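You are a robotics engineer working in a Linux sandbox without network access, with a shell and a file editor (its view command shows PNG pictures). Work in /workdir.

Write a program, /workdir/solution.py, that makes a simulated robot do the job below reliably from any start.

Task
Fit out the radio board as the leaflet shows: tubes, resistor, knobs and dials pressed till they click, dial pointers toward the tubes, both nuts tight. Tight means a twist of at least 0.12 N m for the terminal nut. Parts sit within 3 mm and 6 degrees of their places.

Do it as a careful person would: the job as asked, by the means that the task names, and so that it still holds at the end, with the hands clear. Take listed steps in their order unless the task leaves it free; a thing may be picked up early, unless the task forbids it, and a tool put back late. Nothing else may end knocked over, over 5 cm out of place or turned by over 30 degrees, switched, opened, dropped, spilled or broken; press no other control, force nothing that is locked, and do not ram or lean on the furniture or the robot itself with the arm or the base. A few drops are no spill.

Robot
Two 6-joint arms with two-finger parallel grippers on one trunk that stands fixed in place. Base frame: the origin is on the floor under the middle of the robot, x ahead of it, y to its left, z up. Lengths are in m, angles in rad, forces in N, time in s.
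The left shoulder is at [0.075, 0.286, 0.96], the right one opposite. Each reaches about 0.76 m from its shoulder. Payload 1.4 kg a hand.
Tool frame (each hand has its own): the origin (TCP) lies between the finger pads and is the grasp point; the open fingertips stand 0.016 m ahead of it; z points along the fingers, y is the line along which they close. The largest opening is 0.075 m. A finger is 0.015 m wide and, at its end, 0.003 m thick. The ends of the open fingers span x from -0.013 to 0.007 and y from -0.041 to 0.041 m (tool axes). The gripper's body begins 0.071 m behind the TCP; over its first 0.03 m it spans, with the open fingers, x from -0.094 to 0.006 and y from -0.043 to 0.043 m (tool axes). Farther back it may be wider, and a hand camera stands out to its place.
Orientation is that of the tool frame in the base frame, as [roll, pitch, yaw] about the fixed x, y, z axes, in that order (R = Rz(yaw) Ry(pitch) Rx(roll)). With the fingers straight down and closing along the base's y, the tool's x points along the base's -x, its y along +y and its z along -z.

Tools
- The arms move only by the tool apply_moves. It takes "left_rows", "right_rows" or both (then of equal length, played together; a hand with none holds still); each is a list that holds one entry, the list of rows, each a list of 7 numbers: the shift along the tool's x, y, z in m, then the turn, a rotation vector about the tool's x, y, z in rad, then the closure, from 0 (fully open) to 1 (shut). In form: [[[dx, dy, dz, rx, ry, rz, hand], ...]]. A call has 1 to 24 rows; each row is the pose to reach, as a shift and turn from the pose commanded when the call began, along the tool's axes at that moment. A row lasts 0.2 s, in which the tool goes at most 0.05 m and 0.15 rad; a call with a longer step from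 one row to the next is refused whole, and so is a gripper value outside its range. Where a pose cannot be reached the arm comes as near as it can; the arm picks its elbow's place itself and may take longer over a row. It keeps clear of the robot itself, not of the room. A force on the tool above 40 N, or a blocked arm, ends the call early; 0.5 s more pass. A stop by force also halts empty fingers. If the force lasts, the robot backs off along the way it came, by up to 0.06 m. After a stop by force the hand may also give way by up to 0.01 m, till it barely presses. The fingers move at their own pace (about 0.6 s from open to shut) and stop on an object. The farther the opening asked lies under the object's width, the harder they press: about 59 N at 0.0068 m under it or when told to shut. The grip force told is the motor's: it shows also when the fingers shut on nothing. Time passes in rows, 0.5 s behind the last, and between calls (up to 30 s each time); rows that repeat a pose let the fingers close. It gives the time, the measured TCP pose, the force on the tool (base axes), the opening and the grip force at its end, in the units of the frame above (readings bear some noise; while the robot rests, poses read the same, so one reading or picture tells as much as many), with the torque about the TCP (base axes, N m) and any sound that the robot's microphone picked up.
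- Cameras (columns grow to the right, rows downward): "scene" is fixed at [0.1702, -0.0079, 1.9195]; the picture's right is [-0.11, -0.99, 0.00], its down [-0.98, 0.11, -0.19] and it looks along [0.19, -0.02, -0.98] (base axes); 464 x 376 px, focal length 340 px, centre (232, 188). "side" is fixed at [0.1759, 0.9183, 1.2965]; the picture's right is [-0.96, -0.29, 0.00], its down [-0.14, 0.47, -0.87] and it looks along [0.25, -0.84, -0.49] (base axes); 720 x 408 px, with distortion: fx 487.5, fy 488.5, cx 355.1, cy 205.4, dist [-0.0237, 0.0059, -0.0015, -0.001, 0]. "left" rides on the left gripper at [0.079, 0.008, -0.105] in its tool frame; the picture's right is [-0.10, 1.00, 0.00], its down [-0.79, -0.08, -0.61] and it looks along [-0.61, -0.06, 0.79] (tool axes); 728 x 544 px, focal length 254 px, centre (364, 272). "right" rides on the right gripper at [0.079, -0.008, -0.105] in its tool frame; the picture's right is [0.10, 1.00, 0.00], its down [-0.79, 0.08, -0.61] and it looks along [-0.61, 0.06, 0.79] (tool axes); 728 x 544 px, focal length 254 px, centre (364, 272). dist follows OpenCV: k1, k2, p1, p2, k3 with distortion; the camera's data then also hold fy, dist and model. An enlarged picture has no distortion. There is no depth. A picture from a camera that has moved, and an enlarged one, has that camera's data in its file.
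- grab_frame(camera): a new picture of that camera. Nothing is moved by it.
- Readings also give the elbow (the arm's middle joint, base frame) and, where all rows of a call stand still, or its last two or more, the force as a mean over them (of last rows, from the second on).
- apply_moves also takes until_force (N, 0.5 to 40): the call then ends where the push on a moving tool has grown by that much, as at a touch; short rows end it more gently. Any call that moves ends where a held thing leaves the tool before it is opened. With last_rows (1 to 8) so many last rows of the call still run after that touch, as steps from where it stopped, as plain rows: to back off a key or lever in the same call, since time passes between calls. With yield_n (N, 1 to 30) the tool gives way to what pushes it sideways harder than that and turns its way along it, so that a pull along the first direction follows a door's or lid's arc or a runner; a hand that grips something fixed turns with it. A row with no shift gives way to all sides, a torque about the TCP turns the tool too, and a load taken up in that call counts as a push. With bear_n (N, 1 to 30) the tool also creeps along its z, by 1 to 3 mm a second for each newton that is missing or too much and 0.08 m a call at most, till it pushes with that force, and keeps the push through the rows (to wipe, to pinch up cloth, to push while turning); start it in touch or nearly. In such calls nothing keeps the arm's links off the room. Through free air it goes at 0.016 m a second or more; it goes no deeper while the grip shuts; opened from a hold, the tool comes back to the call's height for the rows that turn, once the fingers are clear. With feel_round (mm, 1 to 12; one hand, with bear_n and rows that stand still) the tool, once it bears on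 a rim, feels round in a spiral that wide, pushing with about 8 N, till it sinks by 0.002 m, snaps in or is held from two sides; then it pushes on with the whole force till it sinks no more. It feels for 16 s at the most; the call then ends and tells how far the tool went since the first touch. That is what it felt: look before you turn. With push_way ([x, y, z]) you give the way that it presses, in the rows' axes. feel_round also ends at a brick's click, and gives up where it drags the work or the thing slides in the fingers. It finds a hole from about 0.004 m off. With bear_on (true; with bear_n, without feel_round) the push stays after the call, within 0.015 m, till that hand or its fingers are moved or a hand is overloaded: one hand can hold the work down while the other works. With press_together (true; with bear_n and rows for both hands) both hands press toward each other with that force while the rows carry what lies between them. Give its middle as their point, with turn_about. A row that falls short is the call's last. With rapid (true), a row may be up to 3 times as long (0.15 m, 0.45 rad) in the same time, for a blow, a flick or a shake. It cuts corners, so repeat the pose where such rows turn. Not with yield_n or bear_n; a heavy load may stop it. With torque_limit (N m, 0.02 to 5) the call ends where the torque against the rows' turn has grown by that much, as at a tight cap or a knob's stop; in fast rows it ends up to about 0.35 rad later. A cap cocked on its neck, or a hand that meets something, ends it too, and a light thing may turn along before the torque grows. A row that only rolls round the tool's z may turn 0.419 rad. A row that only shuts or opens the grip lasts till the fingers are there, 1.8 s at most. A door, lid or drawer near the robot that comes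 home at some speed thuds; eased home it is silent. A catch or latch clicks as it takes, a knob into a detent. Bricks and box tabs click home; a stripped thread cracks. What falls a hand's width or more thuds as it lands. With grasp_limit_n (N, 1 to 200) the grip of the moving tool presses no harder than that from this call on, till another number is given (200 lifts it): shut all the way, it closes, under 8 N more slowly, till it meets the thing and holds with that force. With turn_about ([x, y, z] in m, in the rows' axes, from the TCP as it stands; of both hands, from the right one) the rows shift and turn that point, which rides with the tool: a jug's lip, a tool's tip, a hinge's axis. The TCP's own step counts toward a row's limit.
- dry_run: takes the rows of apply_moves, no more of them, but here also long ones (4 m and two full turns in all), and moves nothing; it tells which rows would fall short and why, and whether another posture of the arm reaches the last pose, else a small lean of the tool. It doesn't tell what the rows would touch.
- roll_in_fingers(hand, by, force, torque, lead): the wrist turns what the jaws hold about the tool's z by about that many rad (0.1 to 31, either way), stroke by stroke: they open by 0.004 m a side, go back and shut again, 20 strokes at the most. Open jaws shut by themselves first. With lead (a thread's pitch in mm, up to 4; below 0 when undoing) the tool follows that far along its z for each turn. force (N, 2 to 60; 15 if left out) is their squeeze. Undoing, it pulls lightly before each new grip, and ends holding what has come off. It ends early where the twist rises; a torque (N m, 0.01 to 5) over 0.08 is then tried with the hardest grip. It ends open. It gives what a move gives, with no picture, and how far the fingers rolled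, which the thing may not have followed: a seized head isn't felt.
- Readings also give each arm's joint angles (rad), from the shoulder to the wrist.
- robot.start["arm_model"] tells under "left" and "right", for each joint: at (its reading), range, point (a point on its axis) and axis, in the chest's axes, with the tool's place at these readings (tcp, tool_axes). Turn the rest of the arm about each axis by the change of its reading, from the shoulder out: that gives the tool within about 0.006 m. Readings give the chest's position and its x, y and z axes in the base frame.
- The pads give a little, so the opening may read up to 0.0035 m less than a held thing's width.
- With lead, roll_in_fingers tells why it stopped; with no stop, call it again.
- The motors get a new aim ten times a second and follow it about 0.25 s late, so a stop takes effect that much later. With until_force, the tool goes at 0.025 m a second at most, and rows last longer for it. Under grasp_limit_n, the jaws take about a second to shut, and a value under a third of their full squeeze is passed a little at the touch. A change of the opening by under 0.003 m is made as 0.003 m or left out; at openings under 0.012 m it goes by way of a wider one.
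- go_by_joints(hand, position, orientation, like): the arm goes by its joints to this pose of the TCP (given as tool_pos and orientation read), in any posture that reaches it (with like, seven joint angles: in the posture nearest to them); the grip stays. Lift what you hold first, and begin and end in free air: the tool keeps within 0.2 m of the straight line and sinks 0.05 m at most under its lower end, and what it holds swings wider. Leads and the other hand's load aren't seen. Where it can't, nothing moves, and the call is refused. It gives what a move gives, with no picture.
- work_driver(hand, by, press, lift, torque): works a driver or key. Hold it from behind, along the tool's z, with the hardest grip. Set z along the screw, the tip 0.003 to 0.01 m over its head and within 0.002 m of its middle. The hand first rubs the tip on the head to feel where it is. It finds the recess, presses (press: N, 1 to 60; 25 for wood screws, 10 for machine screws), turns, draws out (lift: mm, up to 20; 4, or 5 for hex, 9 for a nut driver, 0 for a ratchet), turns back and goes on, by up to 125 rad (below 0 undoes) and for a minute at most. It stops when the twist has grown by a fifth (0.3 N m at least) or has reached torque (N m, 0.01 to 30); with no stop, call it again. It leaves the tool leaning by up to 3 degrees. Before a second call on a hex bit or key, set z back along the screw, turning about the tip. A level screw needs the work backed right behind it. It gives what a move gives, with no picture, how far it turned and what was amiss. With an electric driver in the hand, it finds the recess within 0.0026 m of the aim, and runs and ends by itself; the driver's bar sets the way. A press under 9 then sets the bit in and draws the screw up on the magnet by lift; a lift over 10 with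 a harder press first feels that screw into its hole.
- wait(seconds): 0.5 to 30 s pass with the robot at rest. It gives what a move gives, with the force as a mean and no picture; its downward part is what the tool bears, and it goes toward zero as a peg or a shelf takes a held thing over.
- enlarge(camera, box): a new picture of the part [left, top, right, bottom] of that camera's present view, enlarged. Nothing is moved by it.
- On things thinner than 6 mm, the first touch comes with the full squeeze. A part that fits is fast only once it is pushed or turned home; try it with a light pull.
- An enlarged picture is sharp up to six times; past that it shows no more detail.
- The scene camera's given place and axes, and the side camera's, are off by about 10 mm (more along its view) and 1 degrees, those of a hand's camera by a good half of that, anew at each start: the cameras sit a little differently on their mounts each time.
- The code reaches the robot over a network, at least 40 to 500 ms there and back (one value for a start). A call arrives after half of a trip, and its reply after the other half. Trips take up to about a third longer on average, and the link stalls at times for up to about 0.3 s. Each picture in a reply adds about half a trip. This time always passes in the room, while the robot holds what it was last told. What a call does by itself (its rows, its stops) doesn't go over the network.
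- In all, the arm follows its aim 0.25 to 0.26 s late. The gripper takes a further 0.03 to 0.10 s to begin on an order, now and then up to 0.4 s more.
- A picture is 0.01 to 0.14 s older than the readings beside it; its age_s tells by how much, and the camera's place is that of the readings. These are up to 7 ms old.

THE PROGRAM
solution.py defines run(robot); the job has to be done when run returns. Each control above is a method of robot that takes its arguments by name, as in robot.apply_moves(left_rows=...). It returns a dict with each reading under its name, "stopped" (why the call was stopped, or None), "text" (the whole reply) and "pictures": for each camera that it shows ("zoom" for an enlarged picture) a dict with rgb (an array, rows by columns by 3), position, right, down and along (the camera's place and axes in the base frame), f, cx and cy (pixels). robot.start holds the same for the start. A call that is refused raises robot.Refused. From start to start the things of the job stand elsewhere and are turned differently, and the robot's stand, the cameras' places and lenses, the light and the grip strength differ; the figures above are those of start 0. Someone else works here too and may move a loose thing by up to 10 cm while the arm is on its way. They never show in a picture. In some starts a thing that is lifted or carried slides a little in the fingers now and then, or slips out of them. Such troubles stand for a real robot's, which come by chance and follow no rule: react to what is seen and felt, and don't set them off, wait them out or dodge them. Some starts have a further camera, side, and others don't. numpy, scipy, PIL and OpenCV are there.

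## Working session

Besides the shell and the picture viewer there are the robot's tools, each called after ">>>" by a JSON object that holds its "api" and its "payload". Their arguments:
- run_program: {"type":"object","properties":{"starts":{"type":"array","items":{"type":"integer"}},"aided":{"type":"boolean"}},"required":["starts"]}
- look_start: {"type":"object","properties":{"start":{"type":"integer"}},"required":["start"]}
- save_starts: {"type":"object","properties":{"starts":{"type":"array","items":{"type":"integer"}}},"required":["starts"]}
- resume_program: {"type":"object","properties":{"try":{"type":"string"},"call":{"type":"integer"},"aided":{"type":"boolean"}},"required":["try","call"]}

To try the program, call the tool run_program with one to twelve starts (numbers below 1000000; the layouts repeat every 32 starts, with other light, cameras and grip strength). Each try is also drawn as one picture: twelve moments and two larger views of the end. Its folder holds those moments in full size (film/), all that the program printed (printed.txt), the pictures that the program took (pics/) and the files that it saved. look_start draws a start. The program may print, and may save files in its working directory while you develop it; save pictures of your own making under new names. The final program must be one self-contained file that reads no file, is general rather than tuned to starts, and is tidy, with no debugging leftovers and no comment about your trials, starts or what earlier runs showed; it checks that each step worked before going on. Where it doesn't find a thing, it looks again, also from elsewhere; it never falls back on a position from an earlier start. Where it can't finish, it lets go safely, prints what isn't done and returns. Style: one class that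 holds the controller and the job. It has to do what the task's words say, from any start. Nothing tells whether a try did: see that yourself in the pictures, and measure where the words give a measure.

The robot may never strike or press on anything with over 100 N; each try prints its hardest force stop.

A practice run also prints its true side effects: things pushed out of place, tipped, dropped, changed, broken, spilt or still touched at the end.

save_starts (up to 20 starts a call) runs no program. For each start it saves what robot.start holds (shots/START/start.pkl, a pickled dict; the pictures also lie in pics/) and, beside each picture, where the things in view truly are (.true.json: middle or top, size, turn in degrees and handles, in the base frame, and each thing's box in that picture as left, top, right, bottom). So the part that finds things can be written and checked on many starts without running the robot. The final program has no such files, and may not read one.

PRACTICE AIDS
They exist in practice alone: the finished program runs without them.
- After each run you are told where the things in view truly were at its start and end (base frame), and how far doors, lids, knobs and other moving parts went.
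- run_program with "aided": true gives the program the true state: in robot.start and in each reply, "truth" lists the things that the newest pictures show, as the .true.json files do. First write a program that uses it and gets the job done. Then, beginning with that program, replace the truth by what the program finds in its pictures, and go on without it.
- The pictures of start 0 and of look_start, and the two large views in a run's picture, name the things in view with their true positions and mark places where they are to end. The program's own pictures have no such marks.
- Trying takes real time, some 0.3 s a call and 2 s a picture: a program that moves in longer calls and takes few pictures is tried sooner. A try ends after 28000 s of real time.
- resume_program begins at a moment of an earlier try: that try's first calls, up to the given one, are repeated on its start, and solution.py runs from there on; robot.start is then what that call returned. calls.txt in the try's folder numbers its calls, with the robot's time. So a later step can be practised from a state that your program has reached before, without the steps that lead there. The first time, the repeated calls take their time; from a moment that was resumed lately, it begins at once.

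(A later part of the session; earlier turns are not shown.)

```bash
cd /workdir && cat src/c_control.py
```

```text
class Failed(Exception):
    """A step did not work out."""


class Stopped(Failed):
    """The robot ended a move early."""


class RadioBuilder:
    """Controller of both arms and the job they do."""

    def __init__(self, robot):
        self.robot = robot
        self.reply = robot.start
        self.random = np.random.default_rng(0)
        # A search that comes up empty or a fit that has no solution raises ValueError.
        self.mishaps = Failed, robot.Refused, ValueError
        self.arms = {hand: SimpleNamespace(
            errors=NO_ERRORS, target=self.angles(hand), aim=None, sense=np.zeros(6), told_offsets=[],
            force=FREE, width=OPENING, held=None, grasp=None, first_grasp=None) for hand in SIDE}
        self.sounds = []
        self.sightings = []
        self.board_history = []
        self.parts = [SimpleNamespace(kind=spot.kind, place=spot, pose=None, last_seen=None, seated=False, done=False)
                      for spot in PLACES]
        self.walls, self.racks, self.reserved = [], [], []
        self.table = self.doubt = self.scene = self.scene_pose = self.arrivals = None
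        self.board_lost = True

    # Kinematics

    @property
    def board(self):
        x, y, yaw = self.board_history[-1]
        return shift(x, y, TABLE + BOARD_TOP) @ turn(Z, yaw)

    def angles(self, hand):
        q, mirror = self.reply[hand + "_joint angles"], -SIDE[hand]
        return np.array([mirror * q[0], q[1], q[3], q[4], mirror * (q[5] - np.pi / 2), mirror * q[6]])

    def tool(self, hand, angles=None):
        return tool_pose(hand, self.angles(hand) if angles is None else angles, self.arms[hand].errors)

    def solve(self, hand, pose):
        """Motor angles that truly bring the tool to the pose; NaN where it is out of reach."""
        errors = self.arms[hand].errors
        angles = solve_chain(invert(foot_pose(hand, errors)) @ pose) - errors[:6]
        angles = angles - errors[6:12] * weight_torques(angles)
        return np.where(((angles > LOWEST) & (angles < HIGHEST)).all(-1)[..., None], angles, np.nan)

    # Motion

    def reset_aim(self, hand):
        """Give the arm a known command again; rows are relative to it. Failing that, it is where it stands."""
        arm = self.arms[hand]
        pose = tool_pose(hand, arm.target, NO_ERRORS)
        with suppress(self.robot.Refused):
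            self.reply = self.robot.go_by_joints(
                hand=hand, position=pose[:3, 3].tolist(),
                orientation=Rotation.from_matrix(pose[:3, :3]).as_euler("xyz").tolist())
        arm.aim, arm.sense = arm.target, np.zeros(6)

    def send(self, hand, aims):
        """Command these motor angles one after the other, in rows that the robot takes."""
        arm = self.arms[hand]
        rows = [arm.aim]
        for aim in aims:
            poses = chain(np.linspace(rows[-1], aim, 11))[-1]
            steps = 10 * to_step(invert(poses[:-1]) @ poses[1:])
            sweep = max(length(steps[:, :3]).max() / 0.048, length(steps[:, 3:]).max() / 0.145,
                        abs((aim - rows[-1]) / JOINT_STEP).max())
            share = np.linspace(0, 1, 2 + (sweep > 1) * int(1.35 * sweep))[1:, None]
            rows += list(rows[-1] + (aim - rows[-1]) * (share + share ** 2 * (3 - 2 * share) * 2) / 3)
        for first in range(1, len(rows), 24):
            steps = to_step(invert(chain(arm.aim)[-1]) @ chain(np.array(rows[first:first + 24]))[-1])
            closure = np.full(len(steps), np.clip(1 - arm.width / OPENING, 0, 1))
            self.reply = self.robot.apply_moves(**{hand + "_rows": [np.c_[steps, closure].tolist()]})
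            arm.aim = rows[first + len(steps) - 1]
            self.sounds.append(self.reply.get("heard"))
            if self.reply["stopped"] or "out of reach" in self.reply["text"]:
                arm.aim, arm.target, arm.force = None, self.angles(hand), FREE
                raise Stopped(self.reply["stopped"] or "the arm falls short")

    def play(self, hand, path, force=FREE):
        """Follow motor angles, leading each joint by its friction and by what it gives under a growing push."""
        arm, aims = self.arms[hand], []
        if arm.aim is None:
            self.reset_aim(hand)
        point = np.r_[middle_of(arm.held.kind, invert(arm.grasp)) if arm.held else FINGERTIP, 1]
        for target, push in zip(path, np.linspace(arm.force, force, len(path) + 1)[1:]):
            arm.sense = np.clip(arm.sense + (target - arm.target) / (0.1 * DEG), -1, 1)
            arm.target, frames = target, chain(target)
            give = joint_torques(frames, (frames[-1] @ point)[:3], push) / STIFFNESS
            aims.append(target + FRICTION_LAG * arm.sense + give)
        arm.force = force
        self.send(hand, aims)

    def ease_in(self, hand, pose, onward):
        """Creep up to a pose as if on the way onward, so that friction holds each joint back alike every time."""
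        arm = self.arms[hand]
        angles, farther = self.line(hand, pose, pose)[-1], self.line(hand, pose, onward)[-1]
        arm.target, arm.sense, arm.force = angles, np.where(farther - angles > -0.03 * DEG, 1.0, -1.0), FREE
        self.send(hand, [angles + arm.sense * (FRICTION_LAG - share * RUN_UP)
                         for share in (1, 1, 0.6, 0.35, 0.18, 0.07, 0)])

    def line(self, hand, start, end, spacing=8 * MM):
        """Motor angles along a straight move of the tool; near full reach, where the joints race, in smaller steps."""
        step, ends = to_step(invert(start) @ end), self.solve(hand, np.array([start, end]))
        bend = np.nan_to_num(ends[1, 2] - ends[0, 2])
        count = int(max(length(step[:3]) / spacing, length(step[3:]) / 0.1, abs(bend) / (4 * spacing))) + 1
        path = self.solve(hand, start @ to_pose(np.linspace(0, 1, count + 1)[1:, None] * step))
        if np.isnan(path).any():
            raise Failed("the way leads out of reach")
        return path

    # Looking

    def camera(self, hand, angles=None):
        return self.tool(hand, angles) @ camera_mount(hand, self.arms[hand].errors)

    def look(self, hand, points=None, box=None):
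        """A view from a hand's camera, enlarged to just hold the given points."""
        arm, lens = self.arms[hand], self.robot.start["pictures"][hand]
        size = np.array(lens["rgb"].shape[1::-1])
        if points is not None:
            whole = SimpleNamespace(pose=self.camera(hand), focal=lens["f"], centre=np.array([lens["cx"], lens["cy"]]))
            pixels = np.clip(project(whole, points), 0, size)
            span = size * np.clip((np.ptp(pixels, axis=0) / size).max(), 1 / 6, 1)
            corner = np.clip((pixels.min(0) + pixels.max(0) - span) / 2, 0, size - span)
            box = np.r_[corner, corner + span]
        if box is None:
            picture = self.robot.grab_frame(camera=hand)["pictures"][hand]
        else:
            picture = self.robot.enlarge(camera=hand, box=np.round(box, 2).tolist())["pictures"]["zoom"]
        view = to_view(picture)
        # The told camera pose gives steadier motor angles than their readings, but for an offset.
        told = view.pose @ invert(MOUNT[hand])
        arm.told_offsets.append((told - tool_pose(hand, self.angles(hand), NO_ERRORS))[:3, 3])
        angles = solve_chain(invert(foot_pose(hand, NO_ERRORS)) @ shift(*-np.mean(arm.told_offsets[-20:], 0)) @ told)
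        view.hand, view.angles = hand, self.angles(hand) if np.isnan(angles).any() else angles
        view.pose = self.camera(hand, view.angles)
        return view

    def hide_hand(self, view):
        for corners in finger_corners(self.reply[view.hand + "_width"]) + [BODY]:
            hide(view, carry(self.tool(view.hand, view.angles), corners))
        return view

    # Calibration

    def move_board(self, pose):
        """Take the board to lie at this pose from now on, with the parts that sit on it."""
        seated = [(part, invert(self.board) @ part.pose) for part in self.parts
                  if part.seated and part.pose is not None]
        self.board_history.append(np.r_[pose[:2, 3], heading_of(pose)])
        self.board_lost = False
        for part, seat in seated:
            part.pose = self.board @ seat

    def remember_board(self, view, fit):
        """Keep a sighting of the board, weighed by what its edges tell and by the joints' play."""
        nudged = self.camera(view.hand, view.angles + np.eye(6) * 0.08 * DEG)
        play = to_step(invert(fit.pose) @ view.pose @ invert(nudged) @ fit.pose)
        spread = (np.linalg.inv(fit.information + certainty(50, 50, 50, 20, 20, 20)) + play.T @ play
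                  + np.linalg.inv(certainty(0.2, 0.2, 0.2, 0.04, 0.04, 0.04)))
        self.sightings.append((view.hand, view.angles, invert(fit.pose) @ view.pose,
                               np.linalg.inv(np.linalg.cholesky(spread)), len(self.board_history) - 1))

    def calibrate(self):
        """Fit both arms' errors and the board's places to all sightings."""
        groups = {hand: [np.array(column) for column in zip(*[s[1:] for s in self.sightings if s[0] == hand])]
                  for hand in SIDE}

        def misfit(values):
            scaled, places = values[:48].reshape(2, 24), values[48:].reshape(-1, 3)
            boards = shift(places[:, 0], places[:, 1], TABLE + BOARD_TOP) @ turn(Z, places[:, 2])
            misses = [scaled.ravel()]
            for hand, errors in zip(SIDE, scaled * ARM_SPREAD):
                if groups[hand]:
                    angles, seen, weight, index = groups[hand]
                    cameras = tool_pose(hand, angles, errors) @ camera_mount(hand, errors)
                    misses.append((weight @ to_step(seen @ invert(cameras) @ boards[index])[..., None]).ravel())
            return np.concatenate(misses)

        guess = np.concatenate([arm.errors / ARM_SPREAD for arm in self.arms.values()] + self.board_history)
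        values = least_squares(misfit, guess, loss="soft_l1", f_scale=2.5, x_scale="jac", ftol=1e-4).x
        for arm, scaled in zip(self.arms.values(), values[:48].reshape(2, 24)):
            arm.errors = scaled * ARM_SPREAD
        self.board_history = list(values[48:].reshape(-1, 3))

    def sight_board(self, hand, points=None, box=None):
        """Look for the board and use what is seen for the calibration."""
        view = self.hide_hand(self.look(hand, points, box))
        fit = search_board(view, ([self.board] if self.board_history else []) + spot_board(view))
        note('sight', hand, fit and (fit.share, fit.count))
        if fit:
            if self.board_lost:
                self.move_board(fit.pose)
            self.remember_board(view, fit)
            self.calibrate()
        return fit

    def calibration_poses(self, hand, count):
        """Very different postures, high over the table, that all see the board."""
        draw, many = self.random.uniform, 4000
        x, y = self.board[0, 3] + draw(-0.2, 0.08, many), self.board[1, 3] + draw(-0.25, 0.25, many)
        tools = shift(x, y, draw(0.9, 0.99, many)) @ pointing(
            outward(hand, x, y) + draw(-1.2, 1.2, many), draw(-0.1, 0.9, many), draw(-1.8, 1.8, many))
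        angles = self.solve(hand, tools)
        marks = carry(invert(tools @ MOUNT[hand]) @ self.board, np.array([(u, v, 10) for _, u, v in FIXTURES]) * MM)
        across, down = abs(marks[..., 0] / marks[..., 2]), marks[..., 1] / marks[..., 2]
        seen = (across < 1.3) & (down > -1) & (down < np.minimum(0.35, 2 * across - 0.2)) & (length(marks) < 0.33)
        high = carry(tools, hand_balls(0)[:, :3])[..., 2].min(1) > 0.875
        angles = angles[((seen & (marks[..., 2] > 0)).mean(1) > 0.7) & high & (x > 0.27) & (x < 0.55)
                        & (abs(y) < 0.26) & (angles[:, 2] > 0.6) & ~np.isnan(angles).any(1)]
        chosen = [self.arms[hand].target]
        for limit in [1.0] + [np.inf] * (count - 1):
            novelty = length((angles[:, None] - np.array(chosen)) * (2, 1.5, 1, 1, 1, 0.7)).min(1)
            chosen.append(angles[np.argmax(novelty * (novelty < limit))])
        return chosen[1:]

    def overlook_board(self, hand):
        """Look for the board from high above until it shows."""
        for outlook in BOARD_OUTLOOKS:
            self.play(hand, [self.solve(hand, outlook_pose(hand, *outlook))])
            if self.sight_board(hand, box=(80, 0, 648, 424)):
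                return
        raise Failed("the board is not to be seen")

    def calibrate_arm(self, hand):
        self.overlook_board(hand)
        for angles in self.calibration_poses(hand, 6):
            self.play(hand, [angles])
            self.sight_board(hand, carry(self.board, np.array(grid((-0.17, 0.17), (-0.09, 0.09), (0,))).T))
        self.play(hand, [PARKED])
```

```bash
cd /workdir && cat src/g_job.py
```

```text
    # The job

    def withdraw(self, hand):
        """Draw a hand out of whatever it was at. What may be fast on the board is let go, never lifted."""
        arm = self.arms[hand]
        if arm.held and arm.held.seated:
            self.let_go(hand, self.tool(hand) @ invert(arm.grasp))
        if self.has_slipped(hand):
            arm.held.last_seen, arm.held = middle_of(arm.held.kind, self.tool(hand) @ invert(arm.grasp)), None
        if self.clearances(hand, arm.target, self.obstacles(hand)).min() < 8 * MM:
            if not arm.held and self.reply[hand + "_gripper_force"] > 3 and self.reply[hand + "_width"] > 3 * MM:
                self.grip(hand, min(self.reply[hand + "_width"] + 2 * GAP, OPENING))
            up = np.array([1.0] if arm.held else [0, 0.5, 1])[:, None]
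            reach = np.linspace(0.25, 1, 4) * LIFT
            ways = shift(z=up * reach) @ self.aimed(hand) @ shift(z=(up - 1) * reach)
            room = np.minimum(self.clearances(hand, self.solve(hand, ways), self.obstacles(hand)).min(-1), 4 * MM)
            with suppress(Failed):
                self.glide(hand, ways[np.nan_to_num(room, nan=-1).sum(1).argmax(), -1])

    def recover(self):
        """After a mishap: draw the hands back, find the board if it is lost and put down what is still held."""
        for hand in SIDE:
            self.withdraw(hand)
        if self.board_lost:
            hand = "right" if self.arms["left"].held else "left"
            for each in (OTHER[hand], hand):
                self.park(each)
            try:
                self.overlook_board(hand)
            finally:
                self.play(hand, [PARKED])
        for hand, arm in self.arms.items():
            if arm.held:
                self.set_down(hand)
        for hand in SIDE:
            self.park(hand)

    def inspect(self):
        """Look whether the coils and cans, which nothing holds down, are still in their places."""
        standing = [part for part in self.parts
                    if part.pose is not None and (part.kind.extras or part.kind.name == "can")]
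        for part in standing:
            covered = any(other.kind.height > part.kind.height and length((other.pose - part.pose)[:2, 3]) < 0.03
                          for other in standing)
            errors = (self.see_seated(part)[0] for _ in range(2))
            if part.seated and not covered and all(error is None or length(error[:3, 3]) > 6 * MM for error in errors):
                print(f"{part.kind.name}: it has left its place")
                part.pose, part.seated, part.done = None, False, False

    def account_for(self, part, anew):
        """After a mishap with a part, find out where it is, if asked without trusting its known pose."""
        off_place = (np.inf if part.last_seen is None
                     else length((part.last_seen - (self.board @ part.place.seat)[:3, 3])[:2]))
        if off_place < 0.03 and not part.seated and not part.place.snaps:
            self.check_place(part)
        self.inspect()
        if not part.seated:
            part.pose = None if anew else part.pose
            self.watch_table(part)

    def persist(self, step, part):
        """Repeat a step until it tells that it is done or one trouble keeps coming back; tells whether it got there."""
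        troubles, troubled = [], False
        for _ in range(16):
            try:
                if troubled:
                    self.recover()
                    self.account_for(part, anew=troubles.count(troubles[-1]) > 1)
                    troubled = False
                if step(part):
                    return True
            except self.mishaps as trouble:
                print(f"{part.kind.name}: {trouble}")
                troubles, troubled = troubles + [str(trouble)], True
                if troubles.count(troubles[-1]) > 4:
                    break
        return False

    def fetch(self, part, shunned=(), may_clear=True):
        """Pick a part up, freeing it first if need be; gives the hand and the stopovers, if it needs one.

        With obstacles to shun, it is picked up only to be put down away from them.
        """
        for attempt in range(6):
            self.locate(part)
            with self.reserving(shunned):
                stopovers = self.stopovers(part) if shunned else None
            plan = self.plan_pick(part, stopovers)
            if plan:
                hand, grasp, stopovers = plan
                note('grasp', hand, describe(part.pose @ grasp))
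                self.pick(hand, part, grasp)
                return hand, stopovers
            plan = self.plan_drag(part)
            hindrance = may_clear and (attempt or not plan) and self.hindrance_to(part, or_drag=not plan)
            if hindrance:
                around = block(shift(*middle_of(part.kind, part.pose)), 0, 0, -0.1, 0.1, 0.16)
                self.set_down(*self.fetch(hindrance, [around], may_clear=False))
                self.scene = self.overview()
            elif plan:
                self.drag(part, *plan)
            else:
                break
        raise Failed("no grasp reaches it")

    def give_way(self, part):
        """Move a part aside if it lies where the board has to go."""
        ground = [block(shift(*self.board_way()) @ self.board, 0.19, 0.1, -BOARD_TOP, 0, 0.012)]
        if part.pose is not None and room_round(part.kind, part.pose, ground) < 0:
            self.set_down(*self.fetch(part, ground))
        return True

    def place_board(self):
        """Slide the board to where the hands can work on all of it, unless it is nearly there."""
        for slack in np.array([20, 8, 8, 12, 12]) * MM:
            note('board way', self.board_way() * 1e3, self.board_history[-1] * (1e3, 1e3, 1 / DEG))
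            if length(self.board_way()) < slack:
                return
            self.prepare(self.give_way)
            try:
                self.slide_board(self.board_way())
            except self.mishaps as trouble:
                print(f"board: {trouble}")
            self.recover()
            self.watch_table()

    def prepare(self, step):
        """Take a step with each part that only eases the job, so that it goes on even where the step fails."""
        for part in self.parts:
            if not self.persist(step, part):
                self.recover()

    def keep_reachable(self, part):
        """Move a part to the open table if those fitted before it would shut it in."""
        before = self.parts[:[other is part for other in self.parts].index(True)]
        if part.pose is None or not before or length((invert(self.board) @ part.pose)[:2, 3] / (0.36, 0.27)) > 1:
            return True
        poses = [other.pose for other in before]
        for other in before:
            other.pose = self.board @ other.place.seat
        shut_in = not self.is_graspable(part)
        reserved = [item for other in before for item in blocks_of(other.kind, other.pose)]
        for other, pose in zip(before, poses):
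            other.pose = pose
        if shut_in:
            note('shut in', part.kind.name)
            self.set_down(*self.fetch(part, reserved))
        return True

    def fit(self, part):
        """Take a part to its place, or to a stopover if no single grasp does; tells whether its turn is over."""
        if part is not self.pending()[0]:
            return True
        if not part.seated:
            hand, stopovers = self.fetch(part)
            if part.kind.extras:
                self.see_pins(hand)
            seat = (self.board @ part.place.seat)[None]
            pose = None if stopovers else self.destination(hand, seat, fitting=True)
            if pose is None:
                self.set_down(hand, stopovers)
                return False
            note('insert', describe(pose @ self.arms[hand].grasp))
            self.insert(hand, part, pose)
        elif part.place.snaps:
            self.press_again(part)
        if part.kind.name == "nut":
            self.tighten(part)
        part.done = True
        return True

    def pending(self):
        return [part for part in self.parts if not part.done]

    def review(self):
        """Check the table between two parts, and the board before a can hides a coil and when all are fitted."""
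        if all(part.kind.name == "can" for part in self.pending()[:1]):
            self.inspect()
        if self.pending():
            self.watch_table()

    def build(self):
        try:
            self.take_stock()
            self.place_board()
            self.prepare(self.keep_reachable)
            for _ in range(2 * len(self.parts)):
                with suppress(*self.mishaps):
                    self.review()
                note('==', len(self.parts) - len(self.pending()), [part.kind.name for part in self.pending()[:1]], 't', self.reply['time_s'])
                if not self.pending() or not self.persist(self.fit, self.pending()[0]):
                    break
        except self.mishaps as trouble:
            print(f"Cannot go on: {trouble}")
        self.finish()
        missing = [part.kind.name for part in self.pending()]
        print("Not done: " + ", ".join(missing) if missing else "The radio is fitted out.")

    def finish(self):
        """Let go of everything and draw both arms back."""
        for _ in range(3):
            try:
                return self.recover()
            except self.mishaps as trouble:
                print(f"Drawing back: {trouble}")


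def run(robot):
    RadioBuilder(robot).build()
```

```bash
cd /workdir && cat src/f_handle.py | head -520
```

```text
    # Handling

    def aimed(self, hand):
        return self.tool(hand, self.arms[hand].target)

    def grip(self, hand, width):
        arm = self.arms[hand]
        arm.width = width
        self.play(hand, [arm.target], arm.force)
        return self.reply[hand + "_width"]

    def has_slipped(self, hand):
        part = self.arms[hand].held
        return part is not None and self.reply[hand + "_width"] < part.kind.grip[0]

    def glide(self, hand, pose, spacing=8 * MM, force=FREE):
        """Move the tool straight to a pose."""
        self.play(hand, self.line(hand, self.aimed(hand), pose, spacing), force)

    def bear(self, hand, force, steps=3):
        """Push with a force, by aiming as far off as the soft joints give."""
        self.play(hand, [self.arms[hand].target] * steps, force)

    def close_in(self, hand, part, grasp):
        """Bring the tool by sight to a pose in a resting part's frame, going on only while it is in line."""
        back, lead = BACK_OFF, np.zeros(3)
        goal = part.pose @ grasp @ shift(z=-back)
        self.travel(hand, self.solve(hand, goal))
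        for _ in range(6):
            view = self.hide_hand(self.look(hand, corners_of(part.kind, part.pose, 8 * MM)))
            fit = self.refit(view, part.kind, part.pose)
            if fit.share < 0.33 or length(fit.pose[:3, 3] - part.pose[:3, 3]) > 12 * MM:
                raise Failed("it is no longer where it was")
            part.pose, tool = fit.pose, self.tool(hand, view.angles)
            miss = (invert(tool) @ part.pose @ grasp @ shift(z=-back))[:3, 3]
            note('  see', fit.share, back * 1e3, miss * 1e3, lead * 1e3)
            if not back and length(miss * (1, 0.6, 1)) < 1.7 * MM:
                return
            lead += 0.6 * (invert(tool) @ goal)[:3, 3] * (not back, 1, not back)
            back = max(back - 2 * BACK_OFF / 3, 0) if abs(miss[1]) < 0.6 * GAP else back
            goal = part.pose @ grasp @ shift(z=-back)
            self.glide(hand, goal @ shift(*lead))
        if back:
            raise Failed("the hand does not get in line with it")

    def drag(self, part, hand, touch, way):
        """Draw a part that no grasp reaches toward open ground, under the shut fingertips."""
        self.grip(hand, 0)
        self.close_in(hand, part, invert(part.pose) @ shift(z=2 * HOVER) @ part.pose @ touch)
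        self.glide(hand, shift(z=-2 * HOVER) @ self.aimed(hand), 1.5 * MM, (0, 0, -2.5))
        part.pose = shift(*way) @ part.pose
        self.glide(hand, shift(*way) @ self.aimed(hand), 4 * MM, (0, 0, -2.5))
        self.bear(hand, FREE)
        self.glide(hand, shift(z=LIFT) @ self.aimed(hand))
        self.leave(hand, part)

    def slide_board(self, way):
        """Take the empty board by a socket and slide it along the table, easing its weight a little."""
        hand, tool = self.plan_slide(way)
        self.grip(hand, SOCKET_SPAN + 2 * GAP)
        self.travel(hand, self.solve(hand, shift(z=LIFT) @ tool))
        self.glide(hand, tool, 4 * MM)
        self.board_lost = True
        if self.grip(hand, 0) > SOCKET_SPAN - 5 * MM:
            note('socket', self.reply[hand + '_width'] * 1e3)
            with suppress(Stopped):
                self.glide(hand, shift(*way) @ tool, 3 * MM, BOARD_DRAG * (unit(way) + (0, 0, 0.2)))
            note('slid', self.reply[hand + '_wrist_force'], S(invert(self.aimed(hand)) @ self.tool(hand)), self.reply[hand + '_width'] * 1e3)
            self.bear(hand, FREE, 5)
        self.grip(hand, SOCKET_SPAN + 2 * GAP)
        self.glide(hand, shift(z=LIFT) @ self.aimed(hand))

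    def leave(self, hand, part):
        """A part that is left leaning or tipped settles in its own way, so its pose is no longer known."""
        part.last_seen = middle_of(part.kind, part.pose)
        if abs(np.arccos(np.clip(part.pose[2, 2], -1, 1)) - part.kind.tilts[:, 0]).min() > 2 * DEG:
            self.park(hand)
            part.pose = None

    def take(self, hand, part, grasp):
        """Close in on a part and grip it."""
        arm = self.arms[hand]
        self.grip(hand, jaws(part.kind, GAP))
        self.close_in(hand, part, grasp)
        width = self.grip(hand, 0)
        note('gripped', width * 1e3)
        if not -5 * MM < width - jaws(part.kind, 0) < 2 * MM:
            self.grip(hand, jaws(part.kind, GAP))
            raise Failed("the fingers did not close on it properly")
        arm.grasp = arm.first_grasp = centred(invert(part.pose) @ self.tool(hand))
        arm.held, part.pose = part, None

    def pick(self, hand, part, grasp):
        """Take a part, lift it and see how it sits in the fingers."""
        self.take(hand, part, grasp)
        self.glide(hand, shift(z=LIFT) @ self.aimed(hand))
        self.see_held(hand)

    def let_go(self, hand, pose):
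        """Leave the held part at this pose and draw back as far as the arm can."""
        arm = self.arms[hand]
        with suppress(Stopped):
            self.bear(hand, FREE, 2)
        part, arm.held = arm.held, None
        part.pose, part.last_seen = pose, middle_of(part.kind, pose)
        self.grip(hand, jaws(part.kind, GAP))
        try:
            self.glide(hand, self.aimed(hand) @ shift(z=-BACK_OFF))
        except Failed:
            self.withdraw(hand)

    def landing(self, hand, stopovers):
        """A pose to leave the held part in and its height over the table; as a last resort, at any tilt."""
        part = self.arms[hand].held
        anyhow = np.vstack([self.bare_places(part, tilt, 60) @ laid(part.kind, tilt)
                            for tilt in np.arange(0, 181, 15) * DEG])
        anyhow = anyhow @ turn(Z, self.random.uniform(0, 7, len(anyhow)))
        for (poses, onward), heights in ((stopovers, (0, 3, 6, 12)), ((anyhow, 0), (0, 8, 16, 30))):
            for height in np.multiply(heights, MM):
                pose = self.destination(hand, shift(z=height) @ poses, onward)
                if pose is not None:
                    return pose, height
        raise Failed("there is no room to put it down")

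    def set_down(self, hand, stopovers=None):
        """Put the held part on the bare table, where it can be taken up well again."""
        arm, part = self.arms[hand], self.arms[hand].held
        pose, height = self.landing(hand, stopovers or self.stopovers(part))
        self.travel(hand, self.solve(hand, shift(z=LIFT) @ pose @ arm.grasp))
        try:
            self.see_held(hand)
        except Failed:
            if self.has_slipped(hand):
                raise
        self.glide(hand, shift(z=5 * MM) @ pose @ arm.grasp)
        self.glide(hand, shift(z=-1.5 * MM) @ pose @ arm.grasp, 2 * MM)
        self.let_go(hand, shift(z=-height) @ pose)
        note('down', np.arccos(pose[2, 2].clip(-1, 1)) / DEG, describe(pose @ arm.grasp), height * 1e3)
        self.leave(hand, part)

    def align(self, hand, seat, play):
        """Bring the held part by sight to a pose on the board."""
        arm, goal = self.arms[hand], self.aimed(hand)
        for gain in (1, 0.7, 0.5, 0.5, 0.5, 0.5):
            self.ease_in(hand, goal, shift(z=-HOVER) @ goal)
            seen = self.measure(hand, seat)
            miss = to_step(invert(seen) @ settle_spin(arm.held.kind, seat, seen))
            note(' align', (seen - seat)[:3, 3] * 1e3, miss[3:] / DEG)
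            if length(miss[:3]) > 25 * MM or length(miss[3:]) > 25 * DEG:
                raise Failed("it has shifted in the fingers")
            if length((seen - seat)[:3, 3] * (1, 1, 0.2)) < play and length(miss[3:] * (1, 1, 0.7)) < 1.5 * DEG:
                break
            goal = goal @ invert(arm.grasp) @ to_pose(gain * miss) @ arm.grasp
        return seen

    def probe(self, hand, spot, seat):
        """Bear on a mount with the held part, harder if it only just bites; gives how far it is off its seat."""
        for push in (4, 10):
            if spot.guided:
                self.bear(hand, (0, 0, -push), 4)
            miss = (self.measure(hand, seat) - seat)[:3, 3]
            note(' probe', miss * 1e3, self.reply[hand + '_wrist_force'], push)
            if not (spot.guided and spot.caught <= miss[2] < spot.biting):
                break
        return miss

    def enter(self, hand, spot, seat):
        """Lower the held part into its mount; where it lands beside it, lift it and try the likeliest spot left."""
        self.travel(hand, self.solve(hand, self.board @ shift(z=spot.headroom) @ seat @ self.arms[hand].grasp))
        if spot.headroom > spot.entry + 20 * MM:
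            self.align(hand, shift(z=spot.headroom) @ seat, 2.5 * MM)
        self.glide(hand, shift(z=spot.entry + HOVER - spot.headroom) @ self.aimed(hand))
        sight = (seat - invert(self.board) @ self.camera(hand))[:2, 3]
        aims, chances, lead = carry(turn(Z, np.arctan2(sight[1], sight[0])), AIMS)[:, :2], CHANCES, np.zeros(2)
        spins = list(SPINS * bool(spot.kind.extras))
        for _ in SPINS:
            aim = aims[chances.argmax()]
            seen = self.align(hand, shift(*(aim + lead), spot.entry + HOVER) @ seat @ turn(Z, spins[0]), 1 * MM)
            top = self.aimed(hand)
            self.glide(hand, shift(z=spot.lowered - (seen - seat)[2, 3]) @ top, 2 * MM)
            miss = self.probe(hand, spot, seat)
            if spot.guided and miss[2] < spot.caught and length(miss[:2]) < 4.5 * MM:
                return self.glide(hand, shift(z=-spot.lowered) @ self.aimed(hand), force=(0, 0, -4))
            if not spot.guided and miss[2] < spot.lowered + 5.5 * MM and length(miss[:2] * (0.8, 1)) < 1.7 * MM:
                return None
            self.glide(hand, top)
            near = np.exp(-0.5 * (length(aims - miss[:2]) / MM) ** 2)
            if spot.guided and miss[2] < spot.biting:
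                chances, spins = chances * (near + 0.05), spins[1:]
            else:
                chances, lead = chances * (1.1 - near), np.clip(lead + 0.6 * (aim - miss[:2]), -2.5 * MM, 2.5 * MM)
        raise Failed("it does not go into its place")

    def press(self, hand):
        """Push the held part harder and harder; tells whether it clicked."""
        for force in PUSHES:
            if "snap" not in str(self.sounds):
                with suppress(Stopped):
                    self.bear(hand, force)
                note(' press', force, self.sounds[-1], self.reply[hand + '_wrist_force'], self.reply['stopped'] and 'stop')
        return "snap" in str(self.sounds)

    def press_home(self, hand, part, seat):
        """Press the held part until it clicks. Where no click is heard, a light pull tells whether it is fast."""
        height = 0.0
        if not self.press(hand):
            self.bear(hand, FREE)
            height = (self.measure(hand, seat) - seat)[2, 3]
            self.glide(hand, shift(z=height + 8 * MM) @ self.aimed(hand), 3 * MM)
            part.seated = (self.measure(hand, seat) - seat)[2, 3] < height + 3 * MM
            note(' pull', height * 1e3, part.seated)
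            if not part.seated:
                raise Failed("it does not click")
            self.glide(hand, shift(z=-8 * MM) @ self.aimed(hand))
        self.let_go(hand, self.board @ shift(z=height) @ seat)
        if height > 1.5 * MM:
            raise Failed("it sticks short of its place")

    def insert(self, hand, part, pose):
        """Put the held part in its place, let go of it and make sure that it is there."""
        seat = invert(self.board) @ pose
        self.sounds = []
        self.enter(hand, part.place, seat)
        if part.place.snaps:
            part.seated = True
            self.press_home(hand, part, seat)
        else:
            self.let_go(hand, self.board @ seat)
            self.check_place(part, hand)
        if not part.seated:
            raise Failed("it does not sit right")

    def press_again(self, part):
        """Take a part that sticks in its mount anew, and press it home."""
        options = [(cost, hand, grasp) for hand in SIDE for grasp, cost in zip(*self.holds(hand, part, part.pose))]
        if not options:
            raise Failed("no grasp reaches it")
        _, hand, grasp = min(options, key=first_of)
        seat = invert(self.board) @ part.pose
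        seat[2, 3] = part.place.seat[2, 3]
        self.sounds = []
        self.take(hand, part, grasp)
        self.press_home(hand, part, seat)

    # Tightening

    def plan_strokes(self, part):
        """The hand, and its grasps in clockwise order, that give the longest free stroke round a nut."""
        seat, best = self.board @ part.place.seat, (0, None, None)
        for hand in SIDE:
            obstacles = self.obstacles(hand, without=part)
            for lean in np.arange(-0.6, 1.1, 0.1):
                grasps = (shift(z=part.kind.grip[1:].mean()) @ pointing(-np.arange(NOTCHES) * 2 * np.pi / NOTCHES, lean)
                          @ shift(2.5 * MM, 0, -8.5 * MM))
                free = sum(self.rate_poses(hand, shift(z=depth) @ seat @ grasps, obstacles, jaws(part.kind, 4 * MM))
                           for depth in (0, -THREAD, LIFT)) < 15
                runs = np.array([np.roll(free, -k) for k in range(NOTCHES // 2)]).cumprod(0).sum(0)
                merit = (runs.max() - 3) * (1 - 0.3 * abs(lean))
                if merit > best[0]:
                    best = merit, hand, np.roll(grasps, -runs.argmax(), 0)[:runs.max()]
        if best[1] is None:
            raise Failed("there is no room to turn it")
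        note('strokes', best[1], len(best[2]), describe(seat @ best[2][len(best[2]) // 2]))
        return best[1:]

    def sweep(self, hand, poses):
        """Pass through these tool poses; gives the twist about the vertical that is felt at the end."""
        angles = self.solve(hand, poses)
        if np.isnan(angles).any(1).all():
            raise Failed("the way leads out of reach")
        self.play(hand, angles[~np.isnan(angles).any(1)])
        return self.reply[hand + "_ft_torque"][2]

    def tighten(self, part):
        """Run a nut down in a light grip, which slips once it is seated, and then pull it tight in a hard one."""
        hand, grasps = self.plan_strokes(part)
        loose, middle = jaws(part.kind, 4 * MM), len(grasps) // 2
        seat = self.board @ part.place.seat
        part.pose = shift(z=part.pose[2, 3] - seat[2, 3]) @ seat
        self.grip(hand, loose)
        self.travel(hand, self.solve(hand, shift(z=LIFT) @ part.pose @ grasps[middle]))
        self.glide(hand, shift(z=12 * MM) @ part.pose @ grasps[middle])
        self.glide(hand, self.see_seated(part, hand)[1] @ grasps[middle])
        self.sweep(hand, self.aimed(hand) @ invert(grasps[middle]) @ grasps[:middle][::-1])
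        advance, idle, passes = PITCH * (len(grasps) - 1) / NOTCHES, [], 0
        for stroke in range(int(1.8 * THREAD / advance) + 4):
            if stroke % round(PITCH / advance) == 0:
                error, pose = self.see_seated(part, hand)
                if error is None:
                    raise Failed("it does not show on its post")
                part.pose, pose = part.pose @ shift(z=error[2, 3]), pose @ shift(z=error[2, 3])
            nearly_down = len(idle) > 1 and seat[2, 3] - part.pose[2, 3] > THREAD - 1.2 * MM
            way = pose @ shift(z=-np.linspace(0, advance, len(grasps))) @ grasps
            self.grip(hand, jaws(part.kind, -1.8 * MM))
            idle.append(self.sweep(hand, way[:-2] if nearly_down else way))
            if nearly_down:
                twist = self.pull_tight(hand, pose, way[-3], np.median(idle))
                passes = passes + 1 + (twist > AMPLE_TWIST) if twist > TWIST else 0
            note(' stroke', stroke, (seat - part.pose)[2, 3] * 1e3, idle[-1], passes, self.reply[hand + '_width'])
            self.grip(hand, loose)
            if passes >= 4:
                return self.glide(hand, shift(z=LIFT) @ self.aimed(hand))
            if not passes:
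                part.pose, pose = part.pose @ shift(z=-advance), pose @ shift(z=-advance)
            self.sweep(hand, way[-3 if nearly_down else -1::-1])
        raise Failed("it does not get tight")

    def pull_tight(self, hand, pose, tool, idle):
        """Turn a nut on by small steps in the hardest grip; gives the highest twist that it has borne."""
        self.grip(hand, 0)
        highest = 0.0
        for angle in np.arange(3, 16, 3) * DEG:
            twist = self.sweep(hand, pose @ turn(Z, [-angle, -angle]) @ invert(pose) @ tool) - idle
            note('  twist', twist, self.sounds[-1])
            highest = max(highest, twist)
            if highest > AMPLE_TWIST or (angle > 5 * DEG and highest < 0.4 * TWIST):
                break
        return highest
```

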